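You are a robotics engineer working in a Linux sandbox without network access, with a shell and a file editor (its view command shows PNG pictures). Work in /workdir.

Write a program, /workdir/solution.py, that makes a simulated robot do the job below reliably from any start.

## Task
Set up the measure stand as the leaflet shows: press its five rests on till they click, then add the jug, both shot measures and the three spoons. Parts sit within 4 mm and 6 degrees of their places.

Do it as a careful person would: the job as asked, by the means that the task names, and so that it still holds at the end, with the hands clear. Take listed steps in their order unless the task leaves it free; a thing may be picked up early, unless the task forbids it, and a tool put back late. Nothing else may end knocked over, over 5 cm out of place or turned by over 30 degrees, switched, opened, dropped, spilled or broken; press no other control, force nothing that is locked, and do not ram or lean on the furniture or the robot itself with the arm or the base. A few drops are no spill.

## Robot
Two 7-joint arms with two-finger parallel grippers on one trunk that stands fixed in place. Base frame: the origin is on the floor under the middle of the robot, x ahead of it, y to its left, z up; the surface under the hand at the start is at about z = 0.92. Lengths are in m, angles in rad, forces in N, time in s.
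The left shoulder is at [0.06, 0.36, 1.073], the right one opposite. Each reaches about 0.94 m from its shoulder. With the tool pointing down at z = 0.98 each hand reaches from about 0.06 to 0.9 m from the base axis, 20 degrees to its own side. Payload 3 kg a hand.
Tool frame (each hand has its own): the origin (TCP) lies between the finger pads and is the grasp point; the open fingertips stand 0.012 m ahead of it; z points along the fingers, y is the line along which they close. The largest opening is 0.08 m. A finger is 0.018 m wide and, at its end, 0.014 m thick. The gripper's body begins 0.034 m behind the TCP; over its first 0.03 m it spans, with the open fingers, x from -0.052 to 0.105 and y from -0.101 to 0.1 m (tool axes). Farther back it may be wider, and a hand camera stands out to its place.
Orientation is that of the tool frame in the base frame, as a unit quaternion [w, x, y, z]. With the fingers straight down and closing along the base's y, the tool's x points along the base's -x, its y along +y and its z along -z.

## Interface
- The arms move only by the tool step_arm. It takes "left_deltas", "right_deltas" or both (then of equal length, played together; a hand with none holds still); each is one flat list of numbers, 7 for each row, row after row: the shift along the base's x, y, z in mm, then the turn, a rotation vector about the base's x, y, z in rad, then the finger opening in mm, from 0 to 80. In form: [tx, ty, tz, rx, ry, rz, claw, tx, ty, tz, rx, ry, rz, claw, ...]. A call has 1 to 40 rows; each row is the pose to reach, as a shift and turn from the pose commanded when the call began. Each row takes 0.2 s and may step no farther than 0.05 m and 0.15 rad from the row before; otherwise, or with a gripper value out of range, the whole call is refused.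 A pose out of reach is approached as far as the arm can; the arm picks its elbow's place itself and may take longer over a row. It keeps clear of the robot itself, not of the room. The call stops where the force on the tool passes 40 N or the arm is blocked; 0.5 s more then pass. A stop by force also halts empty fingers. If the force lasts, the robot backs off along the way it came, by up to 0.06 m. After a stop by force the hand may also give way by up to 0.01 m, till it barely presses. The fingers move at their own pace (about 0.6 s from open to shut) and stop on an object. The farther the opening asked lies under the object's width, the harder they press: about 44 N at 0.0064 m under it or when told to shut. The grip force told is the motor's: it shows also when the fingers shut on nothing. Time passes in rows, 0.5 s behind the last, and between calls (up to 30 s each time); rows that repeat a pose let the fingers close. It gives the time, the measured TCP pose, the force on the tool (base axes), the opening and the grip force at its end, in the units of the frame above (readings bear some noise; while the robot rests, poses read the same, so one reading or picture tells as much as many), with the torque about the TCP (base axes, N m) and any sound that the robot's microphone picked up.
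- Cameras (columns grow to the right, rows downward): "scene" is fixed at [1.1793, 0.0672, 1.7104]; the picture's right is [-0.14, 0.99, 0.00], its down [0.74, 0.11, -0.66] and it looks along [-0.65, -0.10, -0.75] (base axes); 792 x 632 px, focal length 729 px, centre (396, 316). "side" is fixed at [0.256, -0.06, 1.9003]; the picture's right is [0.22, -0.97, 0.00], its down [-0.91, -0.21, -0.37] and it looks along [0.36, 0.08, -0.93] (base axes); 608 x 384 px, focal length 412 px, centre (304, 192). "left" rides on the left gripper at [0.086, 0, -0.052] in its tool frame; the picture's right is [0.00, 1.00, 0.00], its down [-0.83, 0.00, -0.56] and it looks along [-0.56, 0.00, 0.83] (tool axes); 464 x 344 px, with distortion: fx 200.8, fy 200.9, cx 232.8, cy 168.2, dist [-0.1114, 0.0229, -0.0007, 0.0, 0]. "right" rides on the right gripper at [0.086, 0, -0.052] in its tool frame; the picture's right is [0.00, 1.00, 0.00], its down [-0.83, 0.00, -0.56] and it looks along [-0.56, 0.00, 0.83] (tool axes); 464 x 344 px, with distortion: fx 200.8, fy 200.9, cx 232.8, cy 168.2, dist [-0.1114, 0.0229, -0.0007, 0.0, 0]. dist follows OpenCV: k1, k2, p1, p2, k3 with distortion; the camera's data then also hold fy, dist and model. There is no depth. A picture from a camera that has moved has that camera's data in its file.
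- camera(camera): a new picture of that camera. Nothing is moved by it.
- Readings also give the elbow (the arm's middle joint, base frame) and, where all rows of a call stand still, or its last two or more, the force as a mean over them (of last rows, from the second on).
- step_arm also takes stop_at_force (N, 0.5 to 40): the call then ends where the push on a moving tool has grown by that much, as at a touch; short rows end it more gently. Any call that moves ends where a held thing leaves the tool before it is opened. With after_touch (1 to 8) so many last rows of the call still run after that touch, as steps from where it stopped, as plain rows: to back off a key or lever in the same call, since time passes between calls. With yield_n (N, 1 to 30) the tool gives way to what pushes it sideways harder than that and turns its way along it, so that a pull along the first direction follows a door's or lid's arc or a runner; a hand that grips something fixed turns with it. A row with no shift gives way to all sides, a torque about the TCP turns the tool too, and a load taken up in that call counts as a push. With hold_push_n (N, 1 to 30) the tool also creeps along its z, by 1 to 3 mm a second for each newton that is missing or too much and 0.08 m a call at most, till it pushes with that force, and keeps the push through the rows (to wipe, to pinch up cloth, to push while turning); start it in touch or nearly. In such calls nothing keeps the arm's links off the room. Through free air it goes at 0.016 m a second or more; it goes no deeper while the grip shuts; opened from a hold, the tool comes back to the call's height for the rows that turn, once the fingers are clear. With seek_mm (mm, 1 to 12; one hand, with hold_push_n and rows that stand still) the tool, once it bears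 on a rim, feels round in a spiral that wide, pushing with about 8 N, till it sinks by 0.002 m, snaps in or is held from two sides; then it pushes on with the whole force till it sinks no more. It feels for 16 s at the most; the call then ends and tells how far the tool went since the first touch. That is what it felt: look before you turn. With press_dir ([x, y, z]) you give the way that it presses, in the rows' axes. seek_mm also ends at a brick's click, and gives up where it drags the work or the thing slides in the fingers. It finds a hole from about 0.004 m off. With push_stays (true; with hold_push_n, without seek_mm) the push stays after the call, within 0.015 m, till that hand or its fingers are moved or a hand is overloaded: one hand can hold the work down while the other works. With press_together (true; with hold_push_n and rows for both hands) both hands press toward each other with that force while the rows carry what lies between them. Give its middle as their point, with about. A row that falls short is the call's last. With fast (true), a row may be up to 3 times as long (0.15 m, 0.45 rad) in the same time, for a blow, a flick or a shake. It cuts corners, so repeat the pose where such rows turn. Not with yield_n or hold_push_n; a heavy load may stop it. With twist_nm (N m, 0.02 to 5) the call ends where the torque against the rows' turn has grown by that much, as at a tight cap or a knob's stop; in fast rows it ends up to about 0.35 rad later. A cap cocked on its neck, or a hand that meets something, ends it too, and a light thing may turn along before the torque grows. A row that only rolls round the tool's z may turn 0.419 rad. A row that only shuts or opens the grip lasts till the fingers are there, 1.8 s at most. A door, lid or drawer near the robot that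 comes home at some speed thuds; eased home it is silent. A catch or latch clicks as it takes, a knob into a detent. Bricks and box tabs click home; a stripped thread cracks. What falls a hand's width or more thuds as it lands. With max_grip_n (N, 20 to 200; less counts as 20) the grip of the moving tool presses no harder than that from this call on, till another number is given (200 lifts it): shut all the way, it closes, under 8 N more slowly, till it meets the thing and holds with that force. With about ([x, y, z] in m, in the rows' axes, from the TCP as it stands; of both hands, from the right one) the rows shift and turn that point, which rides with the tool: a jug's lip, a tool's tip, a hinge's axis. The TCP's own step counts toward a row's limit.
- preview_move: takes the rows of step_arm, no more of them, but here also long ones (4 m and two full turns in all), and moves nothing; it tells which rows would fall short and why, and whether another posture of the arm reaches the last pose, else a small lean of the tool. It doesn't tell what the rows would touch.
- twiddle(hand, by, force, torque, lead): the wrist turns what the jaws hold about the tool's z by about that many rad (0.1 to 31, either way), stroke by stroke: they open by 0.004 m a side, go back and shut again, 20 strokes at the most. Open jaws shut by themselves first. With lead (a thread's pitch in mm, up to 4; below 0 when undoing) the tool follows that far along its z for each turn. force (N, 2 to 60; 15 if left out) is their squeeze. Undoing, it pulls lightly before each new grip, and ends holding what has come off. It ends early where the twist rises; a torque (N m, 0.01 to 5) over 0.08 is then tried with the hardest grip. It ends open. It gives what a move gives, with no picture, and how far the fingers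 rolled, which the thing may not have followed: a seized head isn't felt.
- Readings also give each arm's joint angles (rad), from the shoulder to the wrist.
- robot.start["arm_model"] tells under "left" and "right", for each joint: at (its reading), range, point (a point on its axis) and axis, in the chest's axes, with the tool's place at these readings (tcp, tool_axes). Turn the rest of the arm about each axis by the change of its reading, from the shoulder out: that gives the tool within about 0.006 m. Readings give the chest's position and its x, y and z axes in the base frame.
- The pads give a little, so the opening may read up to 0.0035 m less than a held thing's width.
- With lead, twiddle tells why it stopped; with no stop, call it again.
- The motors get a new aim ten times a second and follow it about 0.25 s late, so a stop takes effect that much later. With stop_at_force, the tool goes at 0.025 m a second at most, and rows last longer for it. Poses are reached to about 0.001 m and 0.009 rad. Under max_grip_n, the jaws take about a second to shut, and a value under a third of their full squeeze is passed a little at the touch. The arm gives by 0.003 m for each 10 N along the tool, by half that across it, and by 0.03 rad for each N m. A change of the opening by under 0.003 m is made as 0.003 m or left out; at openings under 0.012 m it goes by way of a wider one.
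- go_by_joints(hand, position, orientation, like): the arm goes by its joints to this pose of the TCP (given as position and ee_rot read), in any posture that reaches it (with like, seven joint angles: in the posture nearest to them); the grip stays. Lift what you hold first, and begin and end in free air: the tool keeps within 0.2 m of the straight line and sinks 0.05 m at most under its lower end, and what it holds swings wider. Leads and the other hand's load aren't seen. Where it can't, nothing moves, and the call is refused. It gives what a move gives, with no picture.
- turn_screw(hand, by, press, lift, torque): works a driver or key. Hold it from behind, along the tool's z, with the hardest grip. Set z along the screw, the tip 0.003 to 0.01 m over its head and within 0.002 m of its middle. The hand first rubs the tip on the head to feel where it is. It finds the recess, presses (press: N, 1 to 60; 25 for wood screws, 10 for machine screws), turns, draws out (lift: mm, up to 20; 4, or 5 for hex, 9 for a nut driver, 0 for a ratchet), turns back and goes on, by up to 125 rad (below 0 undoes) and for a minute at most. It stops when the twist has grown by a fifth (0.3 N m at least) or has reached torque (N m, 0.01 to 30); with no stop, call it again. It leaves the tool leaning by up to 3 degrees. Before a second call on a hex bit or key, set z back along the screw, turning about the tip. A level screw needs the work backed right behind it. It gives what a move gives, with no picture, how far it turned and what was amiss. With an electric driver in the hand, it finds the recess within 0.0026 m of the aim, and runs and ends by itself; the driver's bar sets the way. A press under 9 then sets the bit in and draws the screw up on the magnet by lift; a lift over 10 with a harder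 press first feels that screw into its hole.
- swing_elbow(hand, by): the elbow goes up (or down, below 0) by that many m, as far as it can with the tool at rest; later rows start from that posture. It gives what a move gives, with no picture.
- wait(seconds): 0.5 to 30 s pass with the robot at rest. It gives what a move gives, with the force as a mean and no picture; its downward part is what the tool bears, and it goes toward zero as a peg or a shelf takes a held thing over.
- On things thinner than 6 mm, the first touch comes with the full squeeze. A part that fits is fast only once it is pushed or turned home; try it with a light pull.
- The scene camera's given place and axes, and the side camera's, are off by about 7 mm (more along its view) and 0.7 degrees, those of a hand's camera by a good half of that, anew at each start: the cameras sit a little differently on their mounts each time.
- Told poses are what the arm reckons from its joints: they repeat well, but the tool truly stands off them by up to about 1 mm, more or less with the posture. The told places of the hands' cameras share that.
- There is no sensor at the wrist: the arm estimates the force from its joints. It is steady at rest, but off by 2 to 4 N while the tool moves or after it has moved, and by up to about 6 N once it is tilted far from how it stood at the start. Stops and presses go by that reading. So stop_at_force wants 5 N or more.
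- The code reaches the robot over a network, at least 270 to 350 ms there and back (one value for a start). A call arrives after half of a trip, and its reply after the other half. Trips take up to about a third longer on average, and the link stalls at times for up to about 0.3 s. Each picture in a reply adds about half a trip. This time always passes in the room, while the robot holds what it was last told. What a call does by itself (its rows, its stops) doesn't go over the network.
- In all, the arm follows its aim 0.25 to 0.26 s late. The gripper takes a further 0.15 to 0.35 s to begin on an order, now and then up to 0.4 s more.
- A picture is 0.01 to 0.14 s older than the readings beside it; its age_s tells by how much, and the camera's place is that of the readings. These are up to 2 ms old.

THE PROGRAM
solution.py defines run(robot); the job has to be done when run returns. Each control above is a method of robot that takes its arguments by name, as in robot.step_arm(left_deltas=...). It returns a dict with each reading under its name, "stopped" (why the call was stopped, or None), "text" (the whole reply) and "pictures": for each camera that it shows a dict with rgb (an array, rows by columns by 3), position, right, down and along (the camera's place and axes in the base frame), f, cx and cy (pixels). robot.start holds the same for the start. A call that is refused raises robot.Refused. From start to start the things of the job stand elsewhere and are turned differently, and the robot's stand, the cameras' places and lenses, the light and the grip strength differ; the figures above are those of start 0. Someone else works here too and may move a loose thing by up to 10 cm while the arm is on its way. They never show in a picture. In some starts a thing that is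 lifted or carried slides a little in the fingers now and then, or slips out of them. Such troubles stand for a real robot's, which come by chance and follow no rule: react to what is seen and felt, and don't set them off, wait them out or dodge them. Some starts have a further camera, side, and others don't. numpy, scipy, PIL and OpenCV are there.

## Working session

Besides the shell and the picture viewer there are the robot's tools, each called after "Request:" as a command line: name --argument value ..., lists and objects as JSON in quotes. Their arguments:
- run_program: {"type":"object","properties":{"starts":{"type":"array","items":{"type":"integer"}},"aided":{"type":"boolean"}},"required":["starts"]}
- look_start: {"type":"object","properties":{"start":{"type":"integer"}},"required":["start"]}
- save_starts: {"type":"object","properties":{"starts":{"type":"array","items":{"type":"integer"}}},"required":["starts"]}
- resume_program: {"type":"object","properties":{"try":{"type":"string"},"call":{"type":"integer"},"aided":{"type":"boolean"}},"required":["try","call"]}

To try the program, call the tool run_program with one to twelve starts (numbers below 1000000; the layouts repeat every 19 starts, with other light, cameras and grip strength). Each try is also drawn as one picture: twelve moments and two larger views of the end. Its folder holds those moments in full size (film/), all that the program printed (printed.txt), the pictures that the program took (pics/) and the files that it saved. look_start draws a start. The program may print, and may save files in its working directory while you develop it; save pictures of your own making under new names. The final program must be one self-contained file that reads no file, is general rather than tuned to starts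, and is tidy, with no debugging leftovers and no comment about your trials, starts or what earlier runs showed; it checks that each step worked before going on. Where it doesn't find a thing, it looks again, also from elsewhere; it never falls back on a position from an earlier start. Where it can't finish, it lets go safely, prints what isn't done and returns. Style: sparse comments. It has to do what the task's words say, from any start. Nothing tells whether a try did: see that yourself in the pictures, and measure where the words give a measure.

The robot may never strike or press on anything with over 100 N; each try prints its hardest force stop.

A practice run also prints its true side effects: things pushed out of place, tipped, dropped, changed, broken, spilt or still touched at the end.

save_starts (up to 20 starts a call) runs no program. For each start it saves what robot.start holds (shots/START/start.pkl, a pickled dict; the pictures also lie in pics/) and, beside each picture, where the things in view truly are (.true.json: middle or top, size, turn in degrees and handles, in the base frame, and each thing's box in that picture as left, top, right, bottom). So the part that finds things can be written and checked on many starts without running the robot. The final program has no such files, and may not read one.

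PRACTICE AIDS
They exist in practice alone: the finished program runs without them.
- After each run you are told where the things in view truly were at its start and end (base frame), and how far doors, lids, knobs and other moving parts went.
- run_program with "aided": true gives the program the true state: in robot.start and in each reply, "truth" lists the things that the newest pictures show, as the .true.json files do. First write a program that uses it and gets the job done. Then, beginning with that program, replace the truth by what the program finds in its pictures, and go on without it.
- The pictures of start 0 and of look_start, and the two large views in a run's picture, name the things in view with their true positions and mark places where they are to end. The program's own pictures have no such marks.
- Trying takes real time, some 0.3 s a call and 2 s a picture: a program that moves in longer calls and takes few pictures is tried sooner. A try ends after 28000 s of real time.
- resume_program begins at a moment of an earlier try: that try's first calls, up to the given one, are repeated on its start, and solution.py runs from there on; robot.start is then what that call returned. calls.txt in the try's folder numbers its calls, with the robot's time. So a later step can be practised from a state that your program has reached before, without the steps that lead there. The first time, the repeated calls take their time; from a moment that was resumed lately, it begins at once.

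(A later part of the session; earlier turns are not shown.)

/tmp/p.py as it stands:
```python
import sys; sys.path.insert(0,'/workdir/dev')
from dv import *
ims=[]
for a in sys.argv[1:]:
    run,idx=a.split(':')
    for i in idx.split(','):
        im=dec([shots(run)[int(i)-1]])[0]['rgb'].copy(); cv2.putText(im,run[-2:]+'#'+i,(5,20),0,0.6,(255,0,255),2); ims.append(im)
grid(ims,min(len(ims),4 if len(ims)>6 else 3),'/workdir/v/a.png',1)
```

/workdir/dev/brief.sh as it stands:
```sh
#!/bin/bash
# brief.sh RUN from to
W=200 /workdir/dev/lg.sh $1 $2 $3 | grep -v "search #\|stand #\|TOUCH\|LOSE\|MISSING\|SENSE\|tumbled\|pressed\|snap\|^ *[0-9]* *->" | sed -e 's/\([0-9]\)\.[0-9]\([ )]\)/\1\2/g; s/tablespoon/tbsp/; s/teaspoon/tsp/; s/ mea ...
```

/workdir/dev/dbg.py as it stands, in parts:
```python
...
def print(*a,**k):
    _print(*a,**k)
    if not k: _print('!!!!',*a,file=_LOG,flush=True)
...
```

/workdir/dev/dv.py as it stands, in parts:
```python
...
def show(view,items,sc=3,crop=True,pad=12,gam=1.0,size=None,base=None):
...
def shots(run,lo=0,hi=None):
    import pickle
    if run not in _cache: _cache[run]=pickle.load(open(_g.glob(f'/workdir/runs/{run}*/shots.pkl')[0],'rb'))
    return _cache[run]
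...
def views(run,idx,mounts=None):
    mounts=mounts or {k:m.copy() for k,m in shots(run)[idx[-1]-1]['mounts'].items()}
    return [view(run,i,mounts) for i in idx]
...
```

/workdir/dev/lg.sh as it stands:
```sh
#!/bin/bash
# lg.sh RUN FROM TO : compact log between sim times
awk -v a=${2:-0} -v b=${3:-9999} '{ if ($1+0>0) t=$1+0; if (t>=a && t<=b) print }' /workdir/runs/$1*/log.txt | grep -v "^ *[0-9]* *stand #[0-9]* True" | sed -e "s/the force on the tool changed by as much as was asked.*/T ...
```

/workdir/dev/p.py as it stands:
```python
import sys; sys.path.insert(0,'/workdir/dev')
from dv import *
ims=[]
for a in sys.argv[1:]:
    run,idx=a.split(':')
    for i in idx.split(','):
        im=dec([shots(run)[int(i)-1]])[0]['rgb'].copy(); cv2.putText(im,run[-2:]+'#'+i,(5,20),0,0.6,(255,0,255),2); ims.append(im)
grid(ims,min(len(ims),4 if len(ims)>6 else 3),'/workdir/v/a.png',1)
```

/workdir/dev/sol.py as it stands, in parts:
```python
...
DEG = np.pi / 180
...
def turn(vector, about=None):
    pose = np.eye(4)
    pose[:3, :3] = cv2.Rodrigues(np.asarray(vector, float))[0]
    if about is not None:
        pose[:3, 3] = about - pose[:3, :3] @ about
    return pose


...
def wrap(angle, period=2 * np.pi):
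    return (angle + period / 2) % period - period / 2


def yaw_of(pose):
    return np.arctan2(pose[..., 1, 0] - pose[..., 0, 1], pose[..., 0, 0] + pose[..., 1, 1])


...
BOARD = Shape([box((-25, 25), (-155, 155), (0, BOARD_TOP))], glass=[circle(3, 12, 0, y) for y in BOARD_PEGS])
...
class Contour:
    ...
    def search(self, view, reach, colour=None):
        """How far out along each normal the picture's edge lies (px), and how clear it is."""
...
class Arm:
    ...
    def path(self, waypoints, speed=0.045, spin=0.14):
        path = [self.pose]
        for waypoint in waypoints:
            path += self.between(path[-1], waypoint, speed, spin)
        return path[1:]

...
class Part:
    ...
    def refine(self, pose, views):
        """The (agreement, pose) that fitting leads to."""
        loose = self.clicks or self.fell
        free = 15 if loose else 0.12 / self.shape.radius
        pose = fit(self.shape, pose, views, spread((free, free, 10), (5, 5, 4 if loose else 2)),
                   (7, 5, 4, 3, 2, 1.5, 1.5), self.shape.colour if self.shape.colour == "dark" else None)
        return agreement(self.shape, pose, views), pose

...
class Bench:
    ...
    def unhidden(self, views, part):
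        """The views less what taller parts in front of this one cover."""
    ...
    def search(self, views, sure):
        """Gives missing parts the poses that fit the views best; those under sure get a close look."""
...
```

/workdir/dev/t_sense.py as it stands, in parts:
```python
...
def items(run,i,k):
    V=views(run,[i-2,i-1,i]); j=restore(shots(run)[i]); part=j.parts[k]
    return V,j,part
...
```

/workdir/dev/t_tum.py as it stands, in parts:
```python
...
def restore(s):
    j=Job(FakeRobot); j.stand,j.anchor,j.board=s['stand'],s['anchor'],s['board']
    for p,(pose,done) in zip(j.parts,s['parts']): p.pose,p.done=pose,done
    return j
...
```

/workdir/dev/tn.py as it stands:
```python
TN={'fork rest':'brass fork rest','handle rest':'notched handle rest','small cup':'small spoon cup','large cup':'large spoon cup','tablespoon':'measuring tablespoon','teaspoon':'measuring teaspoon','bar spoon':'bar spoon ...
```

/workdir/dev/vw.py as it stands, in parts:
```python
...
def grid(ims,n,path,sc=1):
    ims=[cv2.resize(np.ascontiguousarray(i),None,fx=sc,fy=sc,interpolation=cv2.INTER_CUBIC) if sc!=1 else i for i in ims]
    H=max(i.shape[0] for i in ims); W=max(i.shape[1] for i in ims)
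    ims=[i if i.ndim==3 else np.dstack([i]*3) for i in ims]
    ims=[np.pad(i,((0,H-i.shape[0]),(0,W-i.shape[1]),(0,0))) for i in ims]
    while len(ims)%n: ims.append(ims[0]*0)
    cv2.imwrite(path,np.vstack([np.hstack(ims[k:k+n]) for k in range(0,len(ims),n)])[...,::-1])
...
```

```bash
cd /workdir && export OMP_NUM_THREADS=1; grep -n "^ *\(218\|2[2-4][0-9]\|46[0-9]\|4[78][0-9]\|65[0-9]\|6[6-9][0-9]\) " runs/021_start99/log.txt | cut -c1-190 | head -30; WW=130 dev/brief.sh 021_start99 683 1400 | grep -v "^!!!!" | sed -n 3,14p;  python3 dev/p.py 021_start99:40,41,70,71,94,95
```

```text
9: 218 examine? handle rest #40 0.87 (-194.6 -258.9 15.4 y161.3 t91.0) err[0, 1, 0] ty-81.0 tt90 TAKEN
10: 218 search #40 board (-173.3 -124.8 -1.3 y-0.0 t0.1) fo fo ha sm la ta te ba si do ju
11: 218 MOVE fork rest r c7.6 (-241.3 -197.5 18.5 y90.1 t31.0) -> (-320.0 -110.3 23.1 y90.1 t55.7) w17/29 r4
12: 232     . r {'stop_at_force': 8} (-241.3 -197.4 23.5 y90.0 t30.9) F [1.0, 0.3, 1.2] the force on the tool changed by as much as was asked; the commanded p  
14: 245 examine fork rest r #44 0.80 (-241.0 -175.4 8.1 y-10.2 t89.0) err[0, 2, 0] ty180.0 tt90 
15: 245 MOVE fork rest r c9.2 (-241.1 -197.4 18.4 y89.5 t31.0) -> (-322.4 -110.6 23.4 y104.6 t54.0) w17/29 r4
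35: 461 examine? fork rest #70 0.80 (-240.9 -44.3 8.7 y111.1 t89.4) err[-1, 1, 1] ty124.0 tt90 TAKEN
36: 461 search #70 board (-182.0 -126.0 -0.9 y-3.9 t0.1) fo fo ha sm la ta te ba si do ju
37: 461 MOVE fork rest r c3.2 (-234.3 -39.8 15.8 y34.2 t0.0) -> (-329.1 -46.2 15.5 y34.2 t0.0) w17/23 r1
38: 471     . r {'stop_at_force': 8} (-234.5 -40.2 19.9 y34.4 t0.4) F [-1.1, 0.0, 0.1] the force on the tool changed by as much as was asked; the commanded p  
54: 650 examine? fork rest #94 0.81 (-224.2 -28.3 8.3 y-83.8 t89.0) err[0, 1, -1] ty133.0 tt90 TAKEN
55: 650 search #94 board (-181.2 -124.9 -2.1 y-3.7 t0.2) fo fo ha sm la ta te ba si do ju
56: 650 MOVE fork rest r c8.1 (-218.4 -22.8 19.5 y42.7 t26.0) -> (-327.7 -27.2 20.0 y42.7 t23.9) w17/23 r1
57: 660     . r {'stop_at_force': 8} (-218.1 -22.8 23.5 y42.8 t26.2) F [1.2, 1.3, 1.9] the force on the tool changed by as much as was asked; the commanded p  
59: 683 examine fork rest l #98 0.74 (-223.7 -30.0 8.2 y-84.1 t88.5) err[1, -1, -1] ty133.0 tt90 
60: 683 MOVE fork rest l c8.4 (-217.8 -24.6 19.4 y-137.2 t26.0) -> (-317.7 -30.1 20.3 y-77.2 t22.9) w17/23 r2
 727 ex fork rest r #102 0.80 (-224 -28 8 y-82 t89) err[0, 1, -1] tt90 
 727 MOVE fork rest r c6 (-218 -22 18 y42 t10) -> (-328 -27 18 y42 t9) w17/23 r0
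 763 ex fork rest l #106 0.74 (-224 -29 8 y-84 t88) err[1, -1, 0] tt90 
 763 MOVE fork rest l c5 (-218 -24 19 y41 t20) -> (-330 -16 19 y-18 t17) w17/29 r1
 785 ex fork rest l #110 0.73 (-223 -29 8 y-82 t88) err[1, -1, -1] tt90 
 785 MOVE fork rest l c6 (-217 -24 19 y-137 t20) -> (-320 -30 19 y-92 t17) w17/23 r1
 829 ex fork rest r #114 0.79 (-224 -28 8 y-83 t89) err[0, 1, -1] tt90 
 829 MOVE fork rest r c6 (-218 -22 18 y42 t10) -> (-327 -27 18 y42 t8) w17/23 r1
 869 ex fork rest l #118 0.74 (-223 -29 8 y-84 t88) err[1, -1, 0] tt90 
 869 MOVE fork rest l c7 (-217 -24 18 y-137 t10) -> (-327 -27 19 y-137 t7) w17/29 r1
 915 ex fork rest r #122 0.79 (-224 -28 8 y-83 t89) err[0, 1, -1] tt90 
 915 MOVE fork rest r c6 (-218 -22 18 y42 t26) -> (-327 -27 18 y42 t24) w17/23 r1
```

View /workdir/v/a.png

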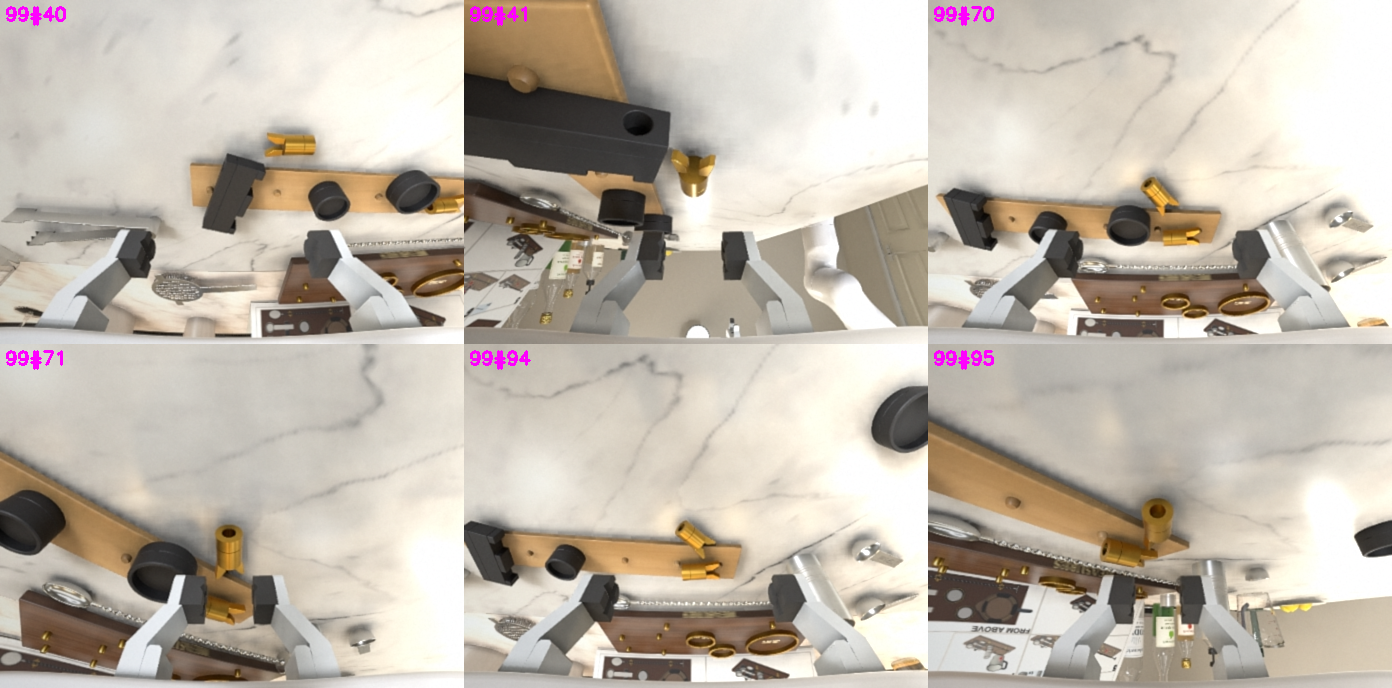

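```bash
cd /workdir && export OMP_NUM_THREADS=1; cat > /tmp/t4.py <<'EOF'
import sys; sys.path.insert(0,'/workdir/dev')
from t_tum import *
S=shots('021_start99')
last=None
for i,s in enumerate(S):
    if s['board'] is None: continue
    t=[t for t in s['truth'] or [] if 'board' in t['name']]
    key=(np.round(s['board'][:2,3],3).tolist(),round(yaw_of(s['board'])/DEG,1),t and (t[0]['centre'][:2],t[0]['yaw']))
    if key!=last and t and i<130: print(i+1,s['tag'],key); last=key
V=views('021_start99',[41,92,94,95]); 
grid([show(v,[(BOARD,v.s['board'])],size=(520,364),pad=400) for v in V],2,'/workdir/v/a.png',1)
EOF
python3 /tmp/t4.py
```

```text
27 examine:fork rest ([0.563, -0.174], np.float64(0.3), ([0.562, -0.175], -90.0))
30 approach:fork rest ([0.564, -0.174], np.float64(-0.0), ([0.562, -0.175], -90.0))
31 examine:fork rest ([0.564, -0.174], np.float64(-0.0), ([0.551, -0.176], -94.0))
45 approach:fork rest ([0.558, -0.174], np.float64(-2.3), ([0.551, -0.176], -94.0))
49 approach:fork rest ([0.555, -0.174], np.float64(-3.7), ([0.551, -0.176], -94.0))
53 approach:fork rest ([0.554, -0.175], np.float64(-4.1), ([0.551, -0.176], -94.0))
54 check_hold:fork rest ([0.554, -0.175], np.float64(-4.1), ([0.552, -0.176], -94.0))
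58 approach:fork rest ([0.557, -0.175], np.float64(-4.0), ([0.552, -0.176], -94.0))
63 approach:fork rest ([0.558, -0.175], np.float64(-3.7), ([0.552, -0.176], -94.0))
71 approach:fork rest ([0.555, -0.175], np.float64(-3.9), ([0.552, -0.176], -94.0))
75 find_missing:small cup ([0.555, -0.177], np.float64(-3.9), ([0.552, -0.176], -94.0))
82 examine:large cup ([0.553, -0.175], np.float64(-3.8), ([0.552, -0.176], -94.0))
85 approach:large cup ([0.554, -0.177], np.float64(-3.7), ([0.552, -0.176], -94.0))
88 find_missing:fork rest ([0.554, -0.177], np.float64(-3.7), ([0.553, -0.175], -94.0))
95 approach:fork rest ([0.556, -0.174], np.float64(-3.7), ([0.553, -0.175], -94.0))
99 approach:fork rest ([0.556, -0.176], np.float64(-3.8), ([0.553, -0.175], -94.0))
103 approach:fork rest ([0.556, -0.174], np.float64(-4.0), ([0.553, -0.175], -94.0))
107 approach:fork rest ([0.557, -0.175], np.float64(-3.9), ([0.553, -0.175], -94.0))
111 approach:fork rest ([0.557, -0.175], np.float64(-4.0), ([0.553, -0.175], -94.0))
115 approach:fork rest ([0.557, -0.174], np.float64(-4.0), ([0.553, -0.175], -94.0))
119 approach:fork rest ([0.557, -0.175], np.float64(-3.9), ([0.553, -0.175], -94.0))
123 approach:fork rest ([0.557, -0.174], np.float64(-4.0), ([0.553, -0.175], -94.0))
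127 approach:fork rest ([0.556, -0.173], np.float64(-4.0), ([0.553, -0.175], -94.0))
```

View /workdir/v/a.png

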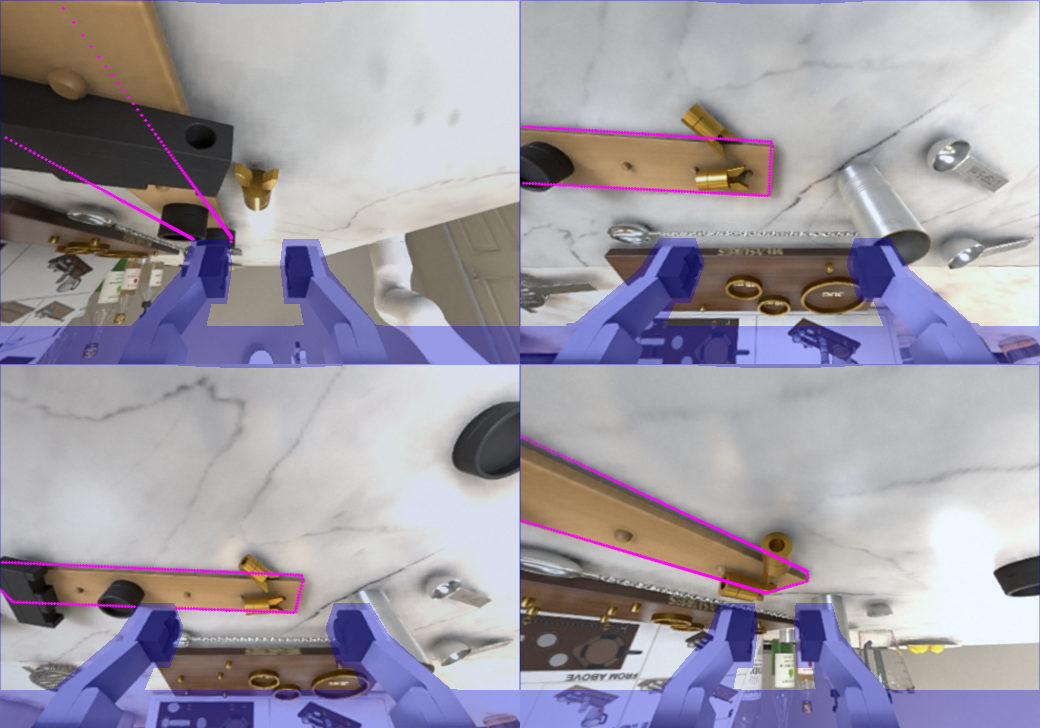

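```bash
cd /workdir && export OMP_NUM_THREADS=1; for s in 91 92 97; do echo == $s; t=$(grep -m1 "tablespoon" runs/021_start$s/log.txt | awk '{print $1}'); WW=125 dev/brief.sh 021_start$s $t 2700 | grep -v "^ *[0-9]* *\. " | sed -e 's/The tbsp: //' | head -24; done
```

```text
== 91
 816 ex tbsp r #103 0.65 (-38 198 1 y-1 t12) err[0, 0, -2] tt12 
 816 FINAL tbsp r c6 (-40 236 22 y90 t16) -> (35 -102 51 y90 t15) w15/23 r0
 838 DROP injected
 841 FELL tbsp (25 -79 68 y-0 t2)
!!!! it slipped out of the fingers
 874 ex? tbsp #111 0.44 (-119 -136 23 y-10 t101) err[-127, -79, -22] tt25 h0
 888 ex? tbsp #114 0.47 (43 21 16 y8 t44) err[25, 81, -9] tt25 h0
 910 ex? tbsp #117 0.21 (11 100 29 y169 t58) err[-1, 94, 8] tt25 h0
 934 ex? tbsp #120 0.40 (-8 -9 33 y-71 t64) err[-8, 25, -33] tt25 h0
 964 ex? tbsp #126 0.76 (22 -61 45 y1 t26) err[-1, 0, -1] tt25 TAKEN
 964 FINAL tbsp r c5 (19 -21 53 y98 t24) -> (35 -102 48 y92 t23) w15/23 r0
 989   held #128 gap 13 0.40/0.58 err[0, 0, -1] tt4 SLID t3 err[2, 4, -5] ty-89 tt4
 989 ASIDE tbsp (39 -130 52 y1 t2)
 996   down [0 0 8.9]
!!!! it slid in the fingers
1008 ex tbsp r #131 0.66 (-343 21 1 y-10 t12) err[-1, -1, -2] tt12 
1008 FINAL tbsp r c7 (-339 59 22 y83 t18) -> (34 -102 52 y91 t20) w15/23 r0
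!!!! the fingers missed it
1044 ex tbsp r #135 0.61 (-365 31 0 y-29 t11) err[-1, -1, -2] tt12 
1044 FINAL tbsp r c10 (-350 66 22 y64 t18) -> (34 -102 52 y91 t20) w15/23 r0
1070 FELL tbsp (36 -134 56 y0 t0)
!!!! it slipped out of the fingers
1102 ex? tbsp #143 0.63 (-5 -97 43 y-100 t136) err[-1, 1, 1] tt137 h1
1114 ex? tbsp #146 0.53 (60 34 2 y172 t37) err[33, 103, -16] tt137 h1
== 92
 935 ex tbsp l #124 0.68 (-0 245 1 y19 t12) err[0, 1, -1] tt12 
 935 FINAL tbsp l c7 (-16 280 22 y-65 t20) -> (34 -102 52 y-87 t23) w15/23 r0
!!!! the fingers missed it
 970 ex tbsp l #128 0.38 None  
 992 ex? tbsp #135 0.74 (-21 240 1 y-4 t12) err[0, 1, -1] tt12 TAKEN
 992 FINAL tbsp l c7 (-22 278 22 y-89 t20) -> (34 -102 52 y-87 t23) w15/23 r0
!!!! the fingers missed it
1028 ex tbsp l #139 0.27 None  
1050 ex? tbsp #146 0.70 (-45 245 0 y-26 t12) err[0, 1, -1] tt12 TAKEN
1050 FINAL tbsp l c7 (-32 281 22 y-111 t21) -> (34 -102 52 y-87 t23) w15/23 r0
1076 DROP injected
1080 FELL tbsp (13 -27 67 y-7 t3)
!!!! it slipped out of the fingers
1139 ex? tbsp #154 0.65 (29 -21 27 y5 t70) err[-2, 2, 0] tt71 h1
1164 ex? tbsp #157 0.48 (-107 -146 32 y20 t51) err[-140, -129, 23] tt71 h1
1177 ex? tbsp #160 0.36 (36 -136 51 y26 t171) err[17, -180, 7] tt71 h1
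1188 ex? tbsp #163 0.00 (-27 -183 29 y-153 t123) err[-77, -230, 8] tt71 h1
1209 ex? tbsp #166 0.42 (-102 197 13 y50 t109) err[-151, 207, -39] tt71 h1
1230 ex? tbsp #169 0.29 (3 -132 40 y133 t136) err[-12, -142, -19] tt71 h1
1270 ex? tbsp #175 0.63 (29 -22 27 y5 t71) err[-1, 1, 0] tt71 h2
1282 ex tbsp l #178 0.64 (29 -21 27 y5 t70) err[-2, 2, 0] tt71 
!!!! there is no room to take hold of it
1294 ex tbsp l #181 0.59 (29 -21 27 y4 t70) err[-1, 2, 0] tt71 
!!!! there is no room to take hold of it
== 97
 558 ex tbsp l #75 0.78 (-62 206 2 y-3 t12) err[2, 0, -1] tt12 
 558 FINAL tbsp l c14 (-63 244 22 y-92 t26) -> (34 -102 51 y-90 t18) w15/23 r0
 582   ELBOW left [0.3232, 0.1999, 1.183]
 589   ELBOW left [0.327, 0.1979, 1.17]
 589   down [0 0 6.6]
 589   EASE
 596   down [-0 -0  9.6]
 601   down [-0  0  9.7]
 607   down [ 0 -0.   9.8]
 613   down [ 0 -0  9.9]
 619   down [ 0 -0  9.6]
 619   eased [ 0 -0  9.6]
 632 ex tbsp l #81 0.48 None  
 672 ex? tbsp #88 0.48 (-92 -130 26 y14 t109) err[-122, 1, -28] tt26 h0
 684 ex? tbsp #91 0.00 (95 -159 37 y23 t122) err[59, -28, -18] tt26 h0
 696 ex? tbsp #94 0.00 (-15 -198 21 y173 t105) err[-56, -135, -23] tt26 h0
 719 ex? tbsp #97 0.39 (47 187 13 y-159 t69) err[33, 256, -27] tt26 h0
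 763 ex? tbsp #103 0.58 (18 -134 30 y2 t51) err[-7, -1, -1] tt26 h1
 774 ex tbsp r #106 0.57 (18 -134 30 y1 t51) err[-6, -1, -1] tt26 astray 11 51.4
!!!! there is no room to take hold of it
 786 ex tbsp r #109 0.52 (18 -134 30 y1 t51) err[-7, -1, -1] tt26 astray 11 51.2
!!!! there is no room to take hold of it
 798 ex tbsp r #112 0.46 None  
 854 ex? tbsp #119 0.41 (-127 -121 25 y-5 t104) err[-145, 10, -16] tt26 h0
```

```bash
cd /workdir && export OMP_NUM_THREADS=1; cat > /tmp/s.py <<'EOF'
import glob,re,collections
out=[]
for f in sorted(glob.glob('/workdir/runs/01[5679]*/log.txt')+glob.glob('/workdir/runs/02[1-9]*/log.txt')):
    L=open(f).read().split('\n')
    for i,l in enumerate(L):
        m=re.search(r'FINAL tablespoon (\w) c(\S+) \((\S+) (\S+) (\S+) y(\S+) t(\S+)\) -> \((\S+) (\S+) (\S+) y(\S+) t(\S+)\)',l)
        if not m: continue
        ev=[]
        for k in L[i+1:i+25]:
            if 'DROP' in k: ev=['inj']; break
            if 'EASE' in k: ev.append('ease')
            if k.startswith('!!!!'): ev.append(k.split(': ')[-1][:14]); break
            if 'examine' in k: ev.append('ok' if re.search(r'astray [0-2]\.',k) else 'off'); break
        out.append((round(float(m[10])),round(float(m[12])),m[1],round(float(m[11])/90),round(float(m[9])),' '.join(ev)))
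c=collections.defaultdict(collections.Counter)
for o in out: c[o[:2]+o[2:5]][o[5]]+=1
for k in sorted(c): print('z%d t%d %s yaw%d y%d'%k,dict(c[k]))
EOF
python3 /tmp/s.py; python3 dev/p.py 021_start97:76,77,79,80 021_start92:125,147,148,177
```

```text
z48 t18 r yaw1 y-98 {'ok': 1}
z49 t23 r yaw1 y-103 {'it slid in the': 1}
z50 t15 r yaw1 y-103 {'it slipped out': 1}
z51 t14 r yaw-1 y-103 {'ok': 1}
z51 t20 l yaw-1 y-103 {'ok': 1}
z51 t21 r yaw1 y-103 {'ok': 1}
z52 t15 l yaw-1 y-103 {'ease ok': 1}
z52 t15 l yaw-1 y-98 {'ok': 2}
z52 t15 r yaw-1 y-103 {'ok': 1}
z52 t15 r yaw1 y-103 {'ok': 1, 'inj': 2}
z52 t15 r yaw1 y-98 {'ok': 1}
z52 t18 l yaw-1 y-103 {'ok': 4, 'inj': 1, 'ease off': 1}
z52 t20 l yaw-1 y-103 {'off': 1}
z52 t20 r yaw1 y-103 {'ok': 4, 'it slipped out': 1, 'inj': 1}
z52 t21 l yaw-1 y-103 {'ok': 3}
z52 t21 r yaw1 y-103 {'ok': 8, 'it slipped out': 2, 'the fingers mi': 1}
z52 t21 r yaw1 y-98 {'it slipped out': 1}
z52 t23 l yaw-1 y-103 {'ok': 2, 'the fingers mi': 2, 'inj': 1}
z52 t23 r yaw1 y-103 {'the fingers mi': 1}
```

View /workdir/v/a.png

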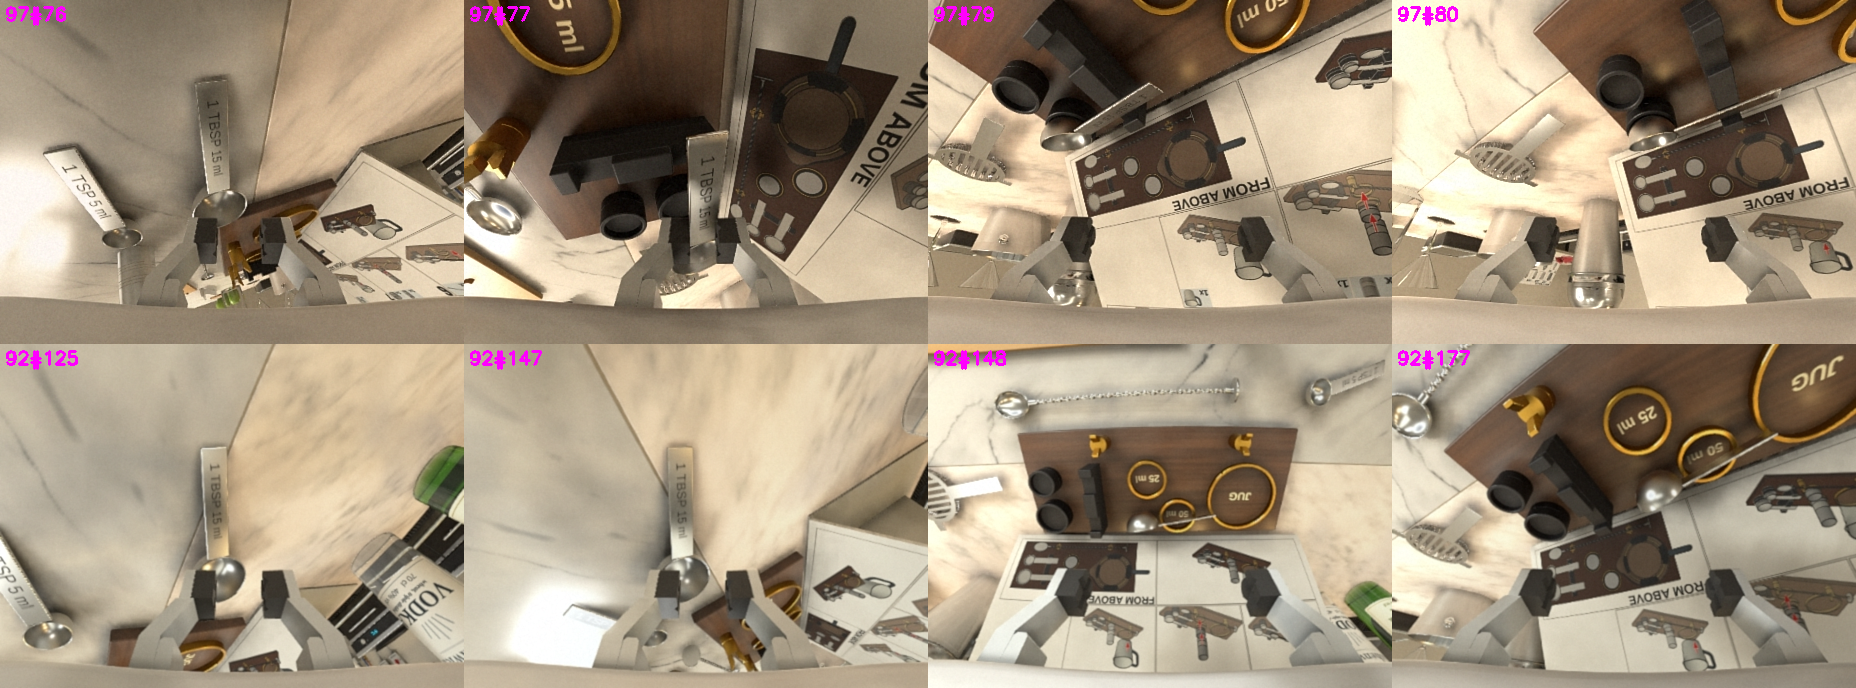

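```bash
cd /workdir && export OMP_NUM_THREADS=1; t=$(grep -m1 "FINAL handle" runs/021_start93/log.txt | awk '{print $1}'); W=170 dev/lg.sh 021_start93 $t 2700 | grep -v "search #\|stand #\|MISSING\|SENSE\|tumbled" | sed -e 's/\([0-9]\)\.[0-9]\([ )]\)/\1\2/g; s/handle rest/HR/' | head -40
```

```text
 937 ex HR r #126 0.87 (-321 21 0 y102 t1) err[1, 1, 0] ty13 tt0 
 937 FINAL HR r c0 (-321 20 29 y102 t1) -> (14 -75 42 y0 t0) w14/26 r0
 958 DROP injected
 961 FELL HR (13 -75 41 y-0 t0)
 961 LOSE HR 0.87
!!!! The HR: it slipped out of the fingers
 993 ex? HR #134 0.45 (13 -74 15 y0 t0) err[0, 2, 0] ty-90 tt0 h0
1004 ex? HR #137 0.46 (13 -74 15 y0 t0) err[0, 2, 0] ty-90 tt0 h0
1039 ex? HR #143 0.46 (13 -74 15 y0 t0) err[0, 2, 0] ty-90 tt0 h0
1132 UNWIND right [ 1  0 -2  2  0  1 -1. ]
1139   -> [-0 -0  0.   2  0.   1 -0.6]
1151 ex? HR #170 0.48 (13 -74 15 y0 t0) err[0, 2, 0] ty-90 tt0 h0
1162 ex? HR #173 0.47 (13 -74 15 y0 t0) err[0, 2, 0] ty-90 tt0 h0
1192 ex? HR #180 0.49 (13 -74 15 y0 t0) err[0, 2, 0] ty-90 tt0 h0
1203 ex? HR #183 0.46 (13 -74 15 y0 t0) err[0, 2, 0] ty-90 tt0 h0
1224 ex? HR #186 0.03 (76 62 -9 y91 t16) err[59, 135, -25] ty-90 tt0 h0
1268 ex? HR #192 0.49 (13 -74 15 y0 t0) err[0, 2, 0] ty-90 tt0 h0
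1381 ex? HR #222 0.48 (13 -74 15 y0 t0) err[0, 2, 0] ty-90 tt0 h0
1391 ex? HR #225 0.45 (13 -74 15 y0 t0) err[0, 2, 0] ty-90 tt0 h0
1407     . l {} (32 953 104 y40 t12) F [-6.2, -1.9, 0.8] the force on the tool passed its limit at 43 N (the readings are from   
!!!! On the way to a viewpoint: stopped in row 4 (left hand): the force on the tool passed its limit at 43 N (the readings are from after the stop)
1409 ex? HR #228 0.52 (27 916 13 y-179 t90) err[18, 1010, -18] ty-90 tt0 h1
1417     . l {} (33 949 103 y41 t13) F [-7.3, -4.7, -0.3] the force on the tool passed its limit at 48 N (the readings are from   
!!!! On the way to a viewpoint: stopped in row 4 (left hand): the force on the tool passed its limit at 48 N (the readings are from after the stop)
1419 ex? HR #231 0.49 (27 916 13 y-180 t89) err[18, 1010, -18] ty-90 tt0 h1
1427     . l {} (40 940 105 y40 t13) F [-7.4, -4.0, 1.8] the force on the tool passed its limit at 84 N (the readings are from   
!!!! On the way to a viewpoint: stopped in row 5 (left hand): the force on the tool passed its limit at 84 N (the readings are from after the stop)
1430 LOSE HR 0.50
1430 ex HR l #234 0.50 None  
1445 ex? HR #238 0.00 (289 933 2 y85 t18) err[285, 1010, -13] ty-90 tt0 h0
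1465     . l {} (43 937 106 y40 t13) F [-6.3, -5.3, 1.4] the force on the tool passed its limit at 77 N (the readings are from   
!!!! On the way to a viewpoint: stopped in row 5 (left hand): the force on the tool passed its limit at 77 N (the readings are from after the stop)
1468 ex? HR #241 0.49 (27 916 12 y-179 t88) err[18, 1010, -18] ty-90 tt0 h0
1476     . l {} (34 948 105 y40 t12) F [-4.2, -1.8, 1.6] the force on the tool passed its limit at 43 N (the readings are from   
!!!! On the way to a viewpoint: stopped in row 4 (left hand): the force on the tool passed its limit at 43 N (the readings are from after the stop)
1479 ex? HR #244 0.51 (28 916 12 y179 t88) err[18, 1010, -18] ty-90 tt0 h1
1479 ex? HR #244 0.00 (164 917 7 y179 t89) err[155, 1010, -23] ty-90 tt0 h1
1479 ex? HR #244 0.00 (164 917 9 y-178 t90) err[155, 1010, -22] ty-90 tt0 h1
1479 ex? HR #244 0.00 (137 923 5 y0 t6) err[128, 1001, -9] ty-90 tt0 h1
1493 ex? HR #247 0.44 (113 923 6 y0 t4) err[103, 998, -8] ty-90 tt0 h1
```

```bash
cd /workdir && export OMP_NUM_THREADS=1; cat > /tmp/s.py <<'EOF'
import sys,glob; sys.path.insert(0,'/workdir/dev')
from t_tum import *
D={}
for run in ('021_start93','021_start91','021_start97','021_start92','021_start100','021_start90'):
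    S=shots(run); st=[t for s in S for t in s['truth'] or [] if 'walnut' in t['name']][0]['centre']
    for s in S:
        for t in s['truth'] or []:
            if t['name'] not in TN.values() and 'walnut' not in t['name'] and 'board' not in t['name']:
                D.setdefault(t['name'],{}).setdefault((round((t['centre'][0]-st[0])*100),round((t['centre'][1]-st[1])*100)),(t['size'],t['foot_top_z'][1]))
for k,v in D.items(): print(k,list(v.keys())[:6],list(v.values())[0])
EOF
python3 /tmp/s.py; python3 dev/p.py 021_start93:226,227,228,235,236,237
```

```text
Traceback (most recent call last):
  File "/tmp/s.py", line 9, in <module>
    D.setdefault(t['name'],{}).setdefault((round((t['centre'][0]-st[0])*100),round((t['centre'][1]-st[1])*100)),(t['size'],t['foot_top_z'][1]))
                                                                                                                 ~^^^^^^^^
KeyError: 'size'
```

View /workdir/v/a.png

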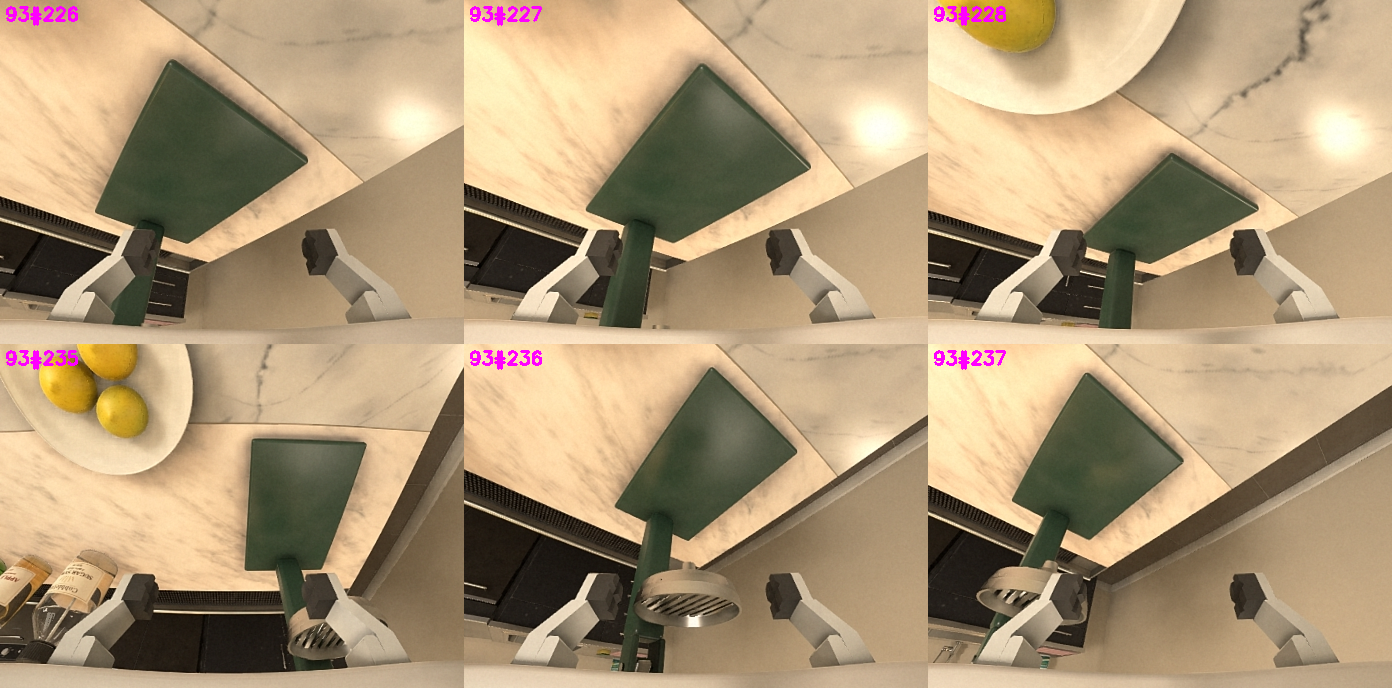

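View /workdir/start0/pics/000_scene.png

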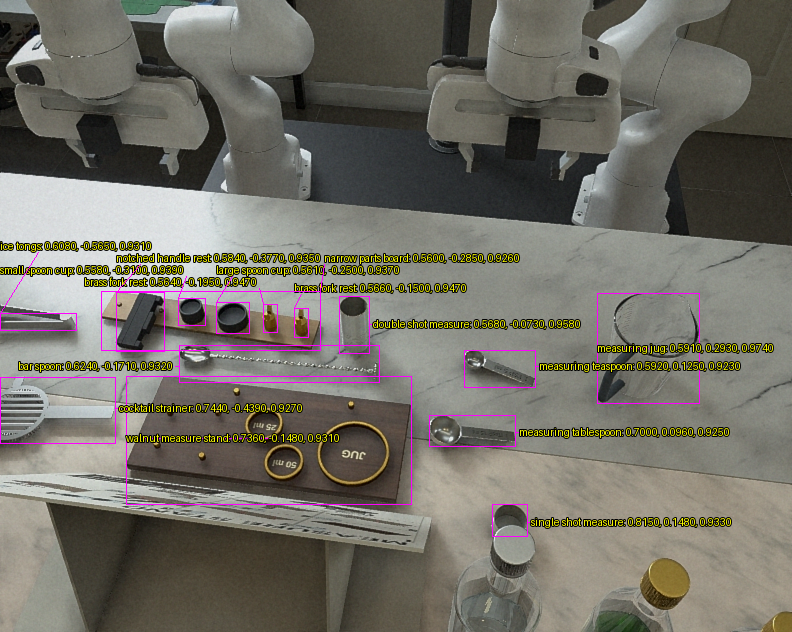

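```bash
cd /workdir && export OMP_NUM_THREADS=1; sed -i "s/(t\['size'\],t\['foot_top_z'\]\[1\])/(t.get('size'),t['centre'][2])/" /tmp/s.py; python3 /tmp/s.py | cut -c1-170
```

```text
measure stand leaflet [(18, 0)] ([0.42, 0.193, 0.265], 1.053)
lemon half [(-10, 78), (-7, 72), (-4, 78), (-10, 77), (-4, 77)] ([0.056, 0.056, 0.011], 0.932)
cocktail strainer [(1, -29)] ([0.166, 0.11, 0.015], 0.927)
vodka bottle [(23, 27)] ([0.074, 0.074, 0.283], 1.061)
shaker lid [(20, -32)] ([0.093, 0.091, 0.056], 1.07)
vodka bottle cap [(23, 27)] ([0.031, 0.031, 0.02], 1.196)
ice tongs [(-13, -42)] ([0.184, 0.031, 0.022], 0.931)
apple liqueur bottle cap [(22, 39)] ([0.031, 0.031, 0.02], 1.161)
apple liqueur bottle [(22, 39)] ([0.068, 0.068, 0.248], 1.044)
apple juice bottle [(23, 50)] ([0.06, 0.06, 0.193], 1.016)
syrup bottle [(21, 64)] ([0.078, 0.078, 0.17], 1.005)
side plate [(-7, 76)] ([0.2, 0.197, 0.02], 0.93)
mixing glass [(-5, -63)] ([0.09, 0.088, 0.13], 0.985)
cocktail shaker [(20, -32)] ([0.086, 0.086, 0.135], 0.988)
ice cube [(15, -50), (16, -51), (15, -53), (16, -55), (15, -56)] ([0.025, 0.025, 0.024], 0.985)
bar mat [(33, 18)] ([0.6, 0.077, 0.01], 0.904)
syrup pump [(20, 64)] (None, 1.121)
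apple juice bottle cap [(23, 50)] ([0.031, 0.031, 0.02], 1.106)
```

```bash
cd /workdir && export OMP_NUM_THREADS=1; cat > dev/t_bar.py <<'EOF'
import sys,glob,re; sys.path.insert(0,'/workdir/dev')
from t_tum import *
def sets(run,tag):
    S=shots(run); i=0
    while i<len(S)-2:
        if all(s['tag'] in tag for s in S[i:i+3]): yield i+1; i+=3
        else: i+=1
def one(run):
    out=[]
    for i in sets(run,('examine:bar spoon',)):
        V=views(run,[i,i+1,i+2]); j=restore(V[0].s); part=j.parts[7]
        T=[t for s in V for t in s.s['truth'] or [] if t['name']=='bar spoon']
        if not T or part.pose is None: continue
        W=j.unhidden(V,part)
        a=part.refine(part.pose,W); b=part.refine(a[1]@turn(Z*np.pi,part.shape.middle),W)
        ok=lambda p:abs(wrap(yaw_of(p)-(T[-1]['yaw']+90)*DEG))<1
        if not ok(a[1]): a,b=b,a
        out.append('%.2f/%.2f'%(a[0],b[0]))
    return run[-2:]+':'+','.join(out)
if __name__=='__main__':
    from multiprocessing import Pool
    print(' '.join(Pool(2).map(one,[d.split('/')[-1] for d in sorted(glob.glob('/workdir/runs/01[69]_*')+glob.glob('/workdir/runs/021_*'))],1)))
EOF
timeout 550 python3 dev/t_bar.py; cat > /tmp/t4.py <<'EOF'
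import sys; sys.path.insert(0,'/workdir/dev')
from t_tum import *
V=views('021_start94',[38,39,40]); j=restore(V[0].s); p=j.parts[7]
grid([show(v,[(p.shape,p.pose)],size=(520,364),pad=400) for v in V],3,'/workdir/v/a.png',1)
EOF
python3 /tmp/t4.py
```

```text
60:0.64/0.50,0.74/0.59 61:0.58/0.45,0.76/0.60 62:0.71/0.53,0.76/0.61 63:0.72/0.55,0.77/0.62 64:0.39/0.30,0.65/0.50,0.77/0.62 65:0.61/0.47,0.73/0.57 66:0.69/0.51,0.79/0.59 67:0.67/0.49,0.68/0.52,0.76/0.57,0.18/0.18,0.77/0.60,0.64/0.51,0.78/0.58,0.78/0.61,0.63/0.51,0.76/0.58,0.78/0.61,0.65/0.53,0.78/0.57,0.78/0.61,0.66/0.50,0.76/0.57,0.76/0.60,0.68/0.52,0.76/0.58,0.80/0.62,0.63/0.52,0.77/0.58,0.76/0.61,0.64/0.53,0.78/0.58,0.77/0.62,0.67/0.51 68: 69:0.64/0.50,0.77/0.60 70:0.75/0.59,0.72/0.56,0.00/0.00,0.74/0.57,0.76/0.62 71:0.72/0.54,0.78/0.62 80:0.71/0.55,0.75/0.61 81:0.61/0.49,0.73/0.60 82:0.72/0.54,0.79/0.62 83: 84:0.65/0.49,0.77/0.60 85:0.69/0.53,0.80/0.61 86: 87:0.66/0.49,0.74/0.59,0.75/0.60 88: 89: 00: 01:0.76/0.58,0.76/0.62 90:0.48/0.35,0.62/0.52 91: 92: 93: 94:0.49/0.51,0.54/0.56,0.42/0.42,0.61/0.59 95:0.70/0.56,0.78/0.62 96:0.55/0.45,0.52/0.42,0.68/0.56 97: 98:0.62/0.46,0.57/0.44,0.74/0.59 99:
```

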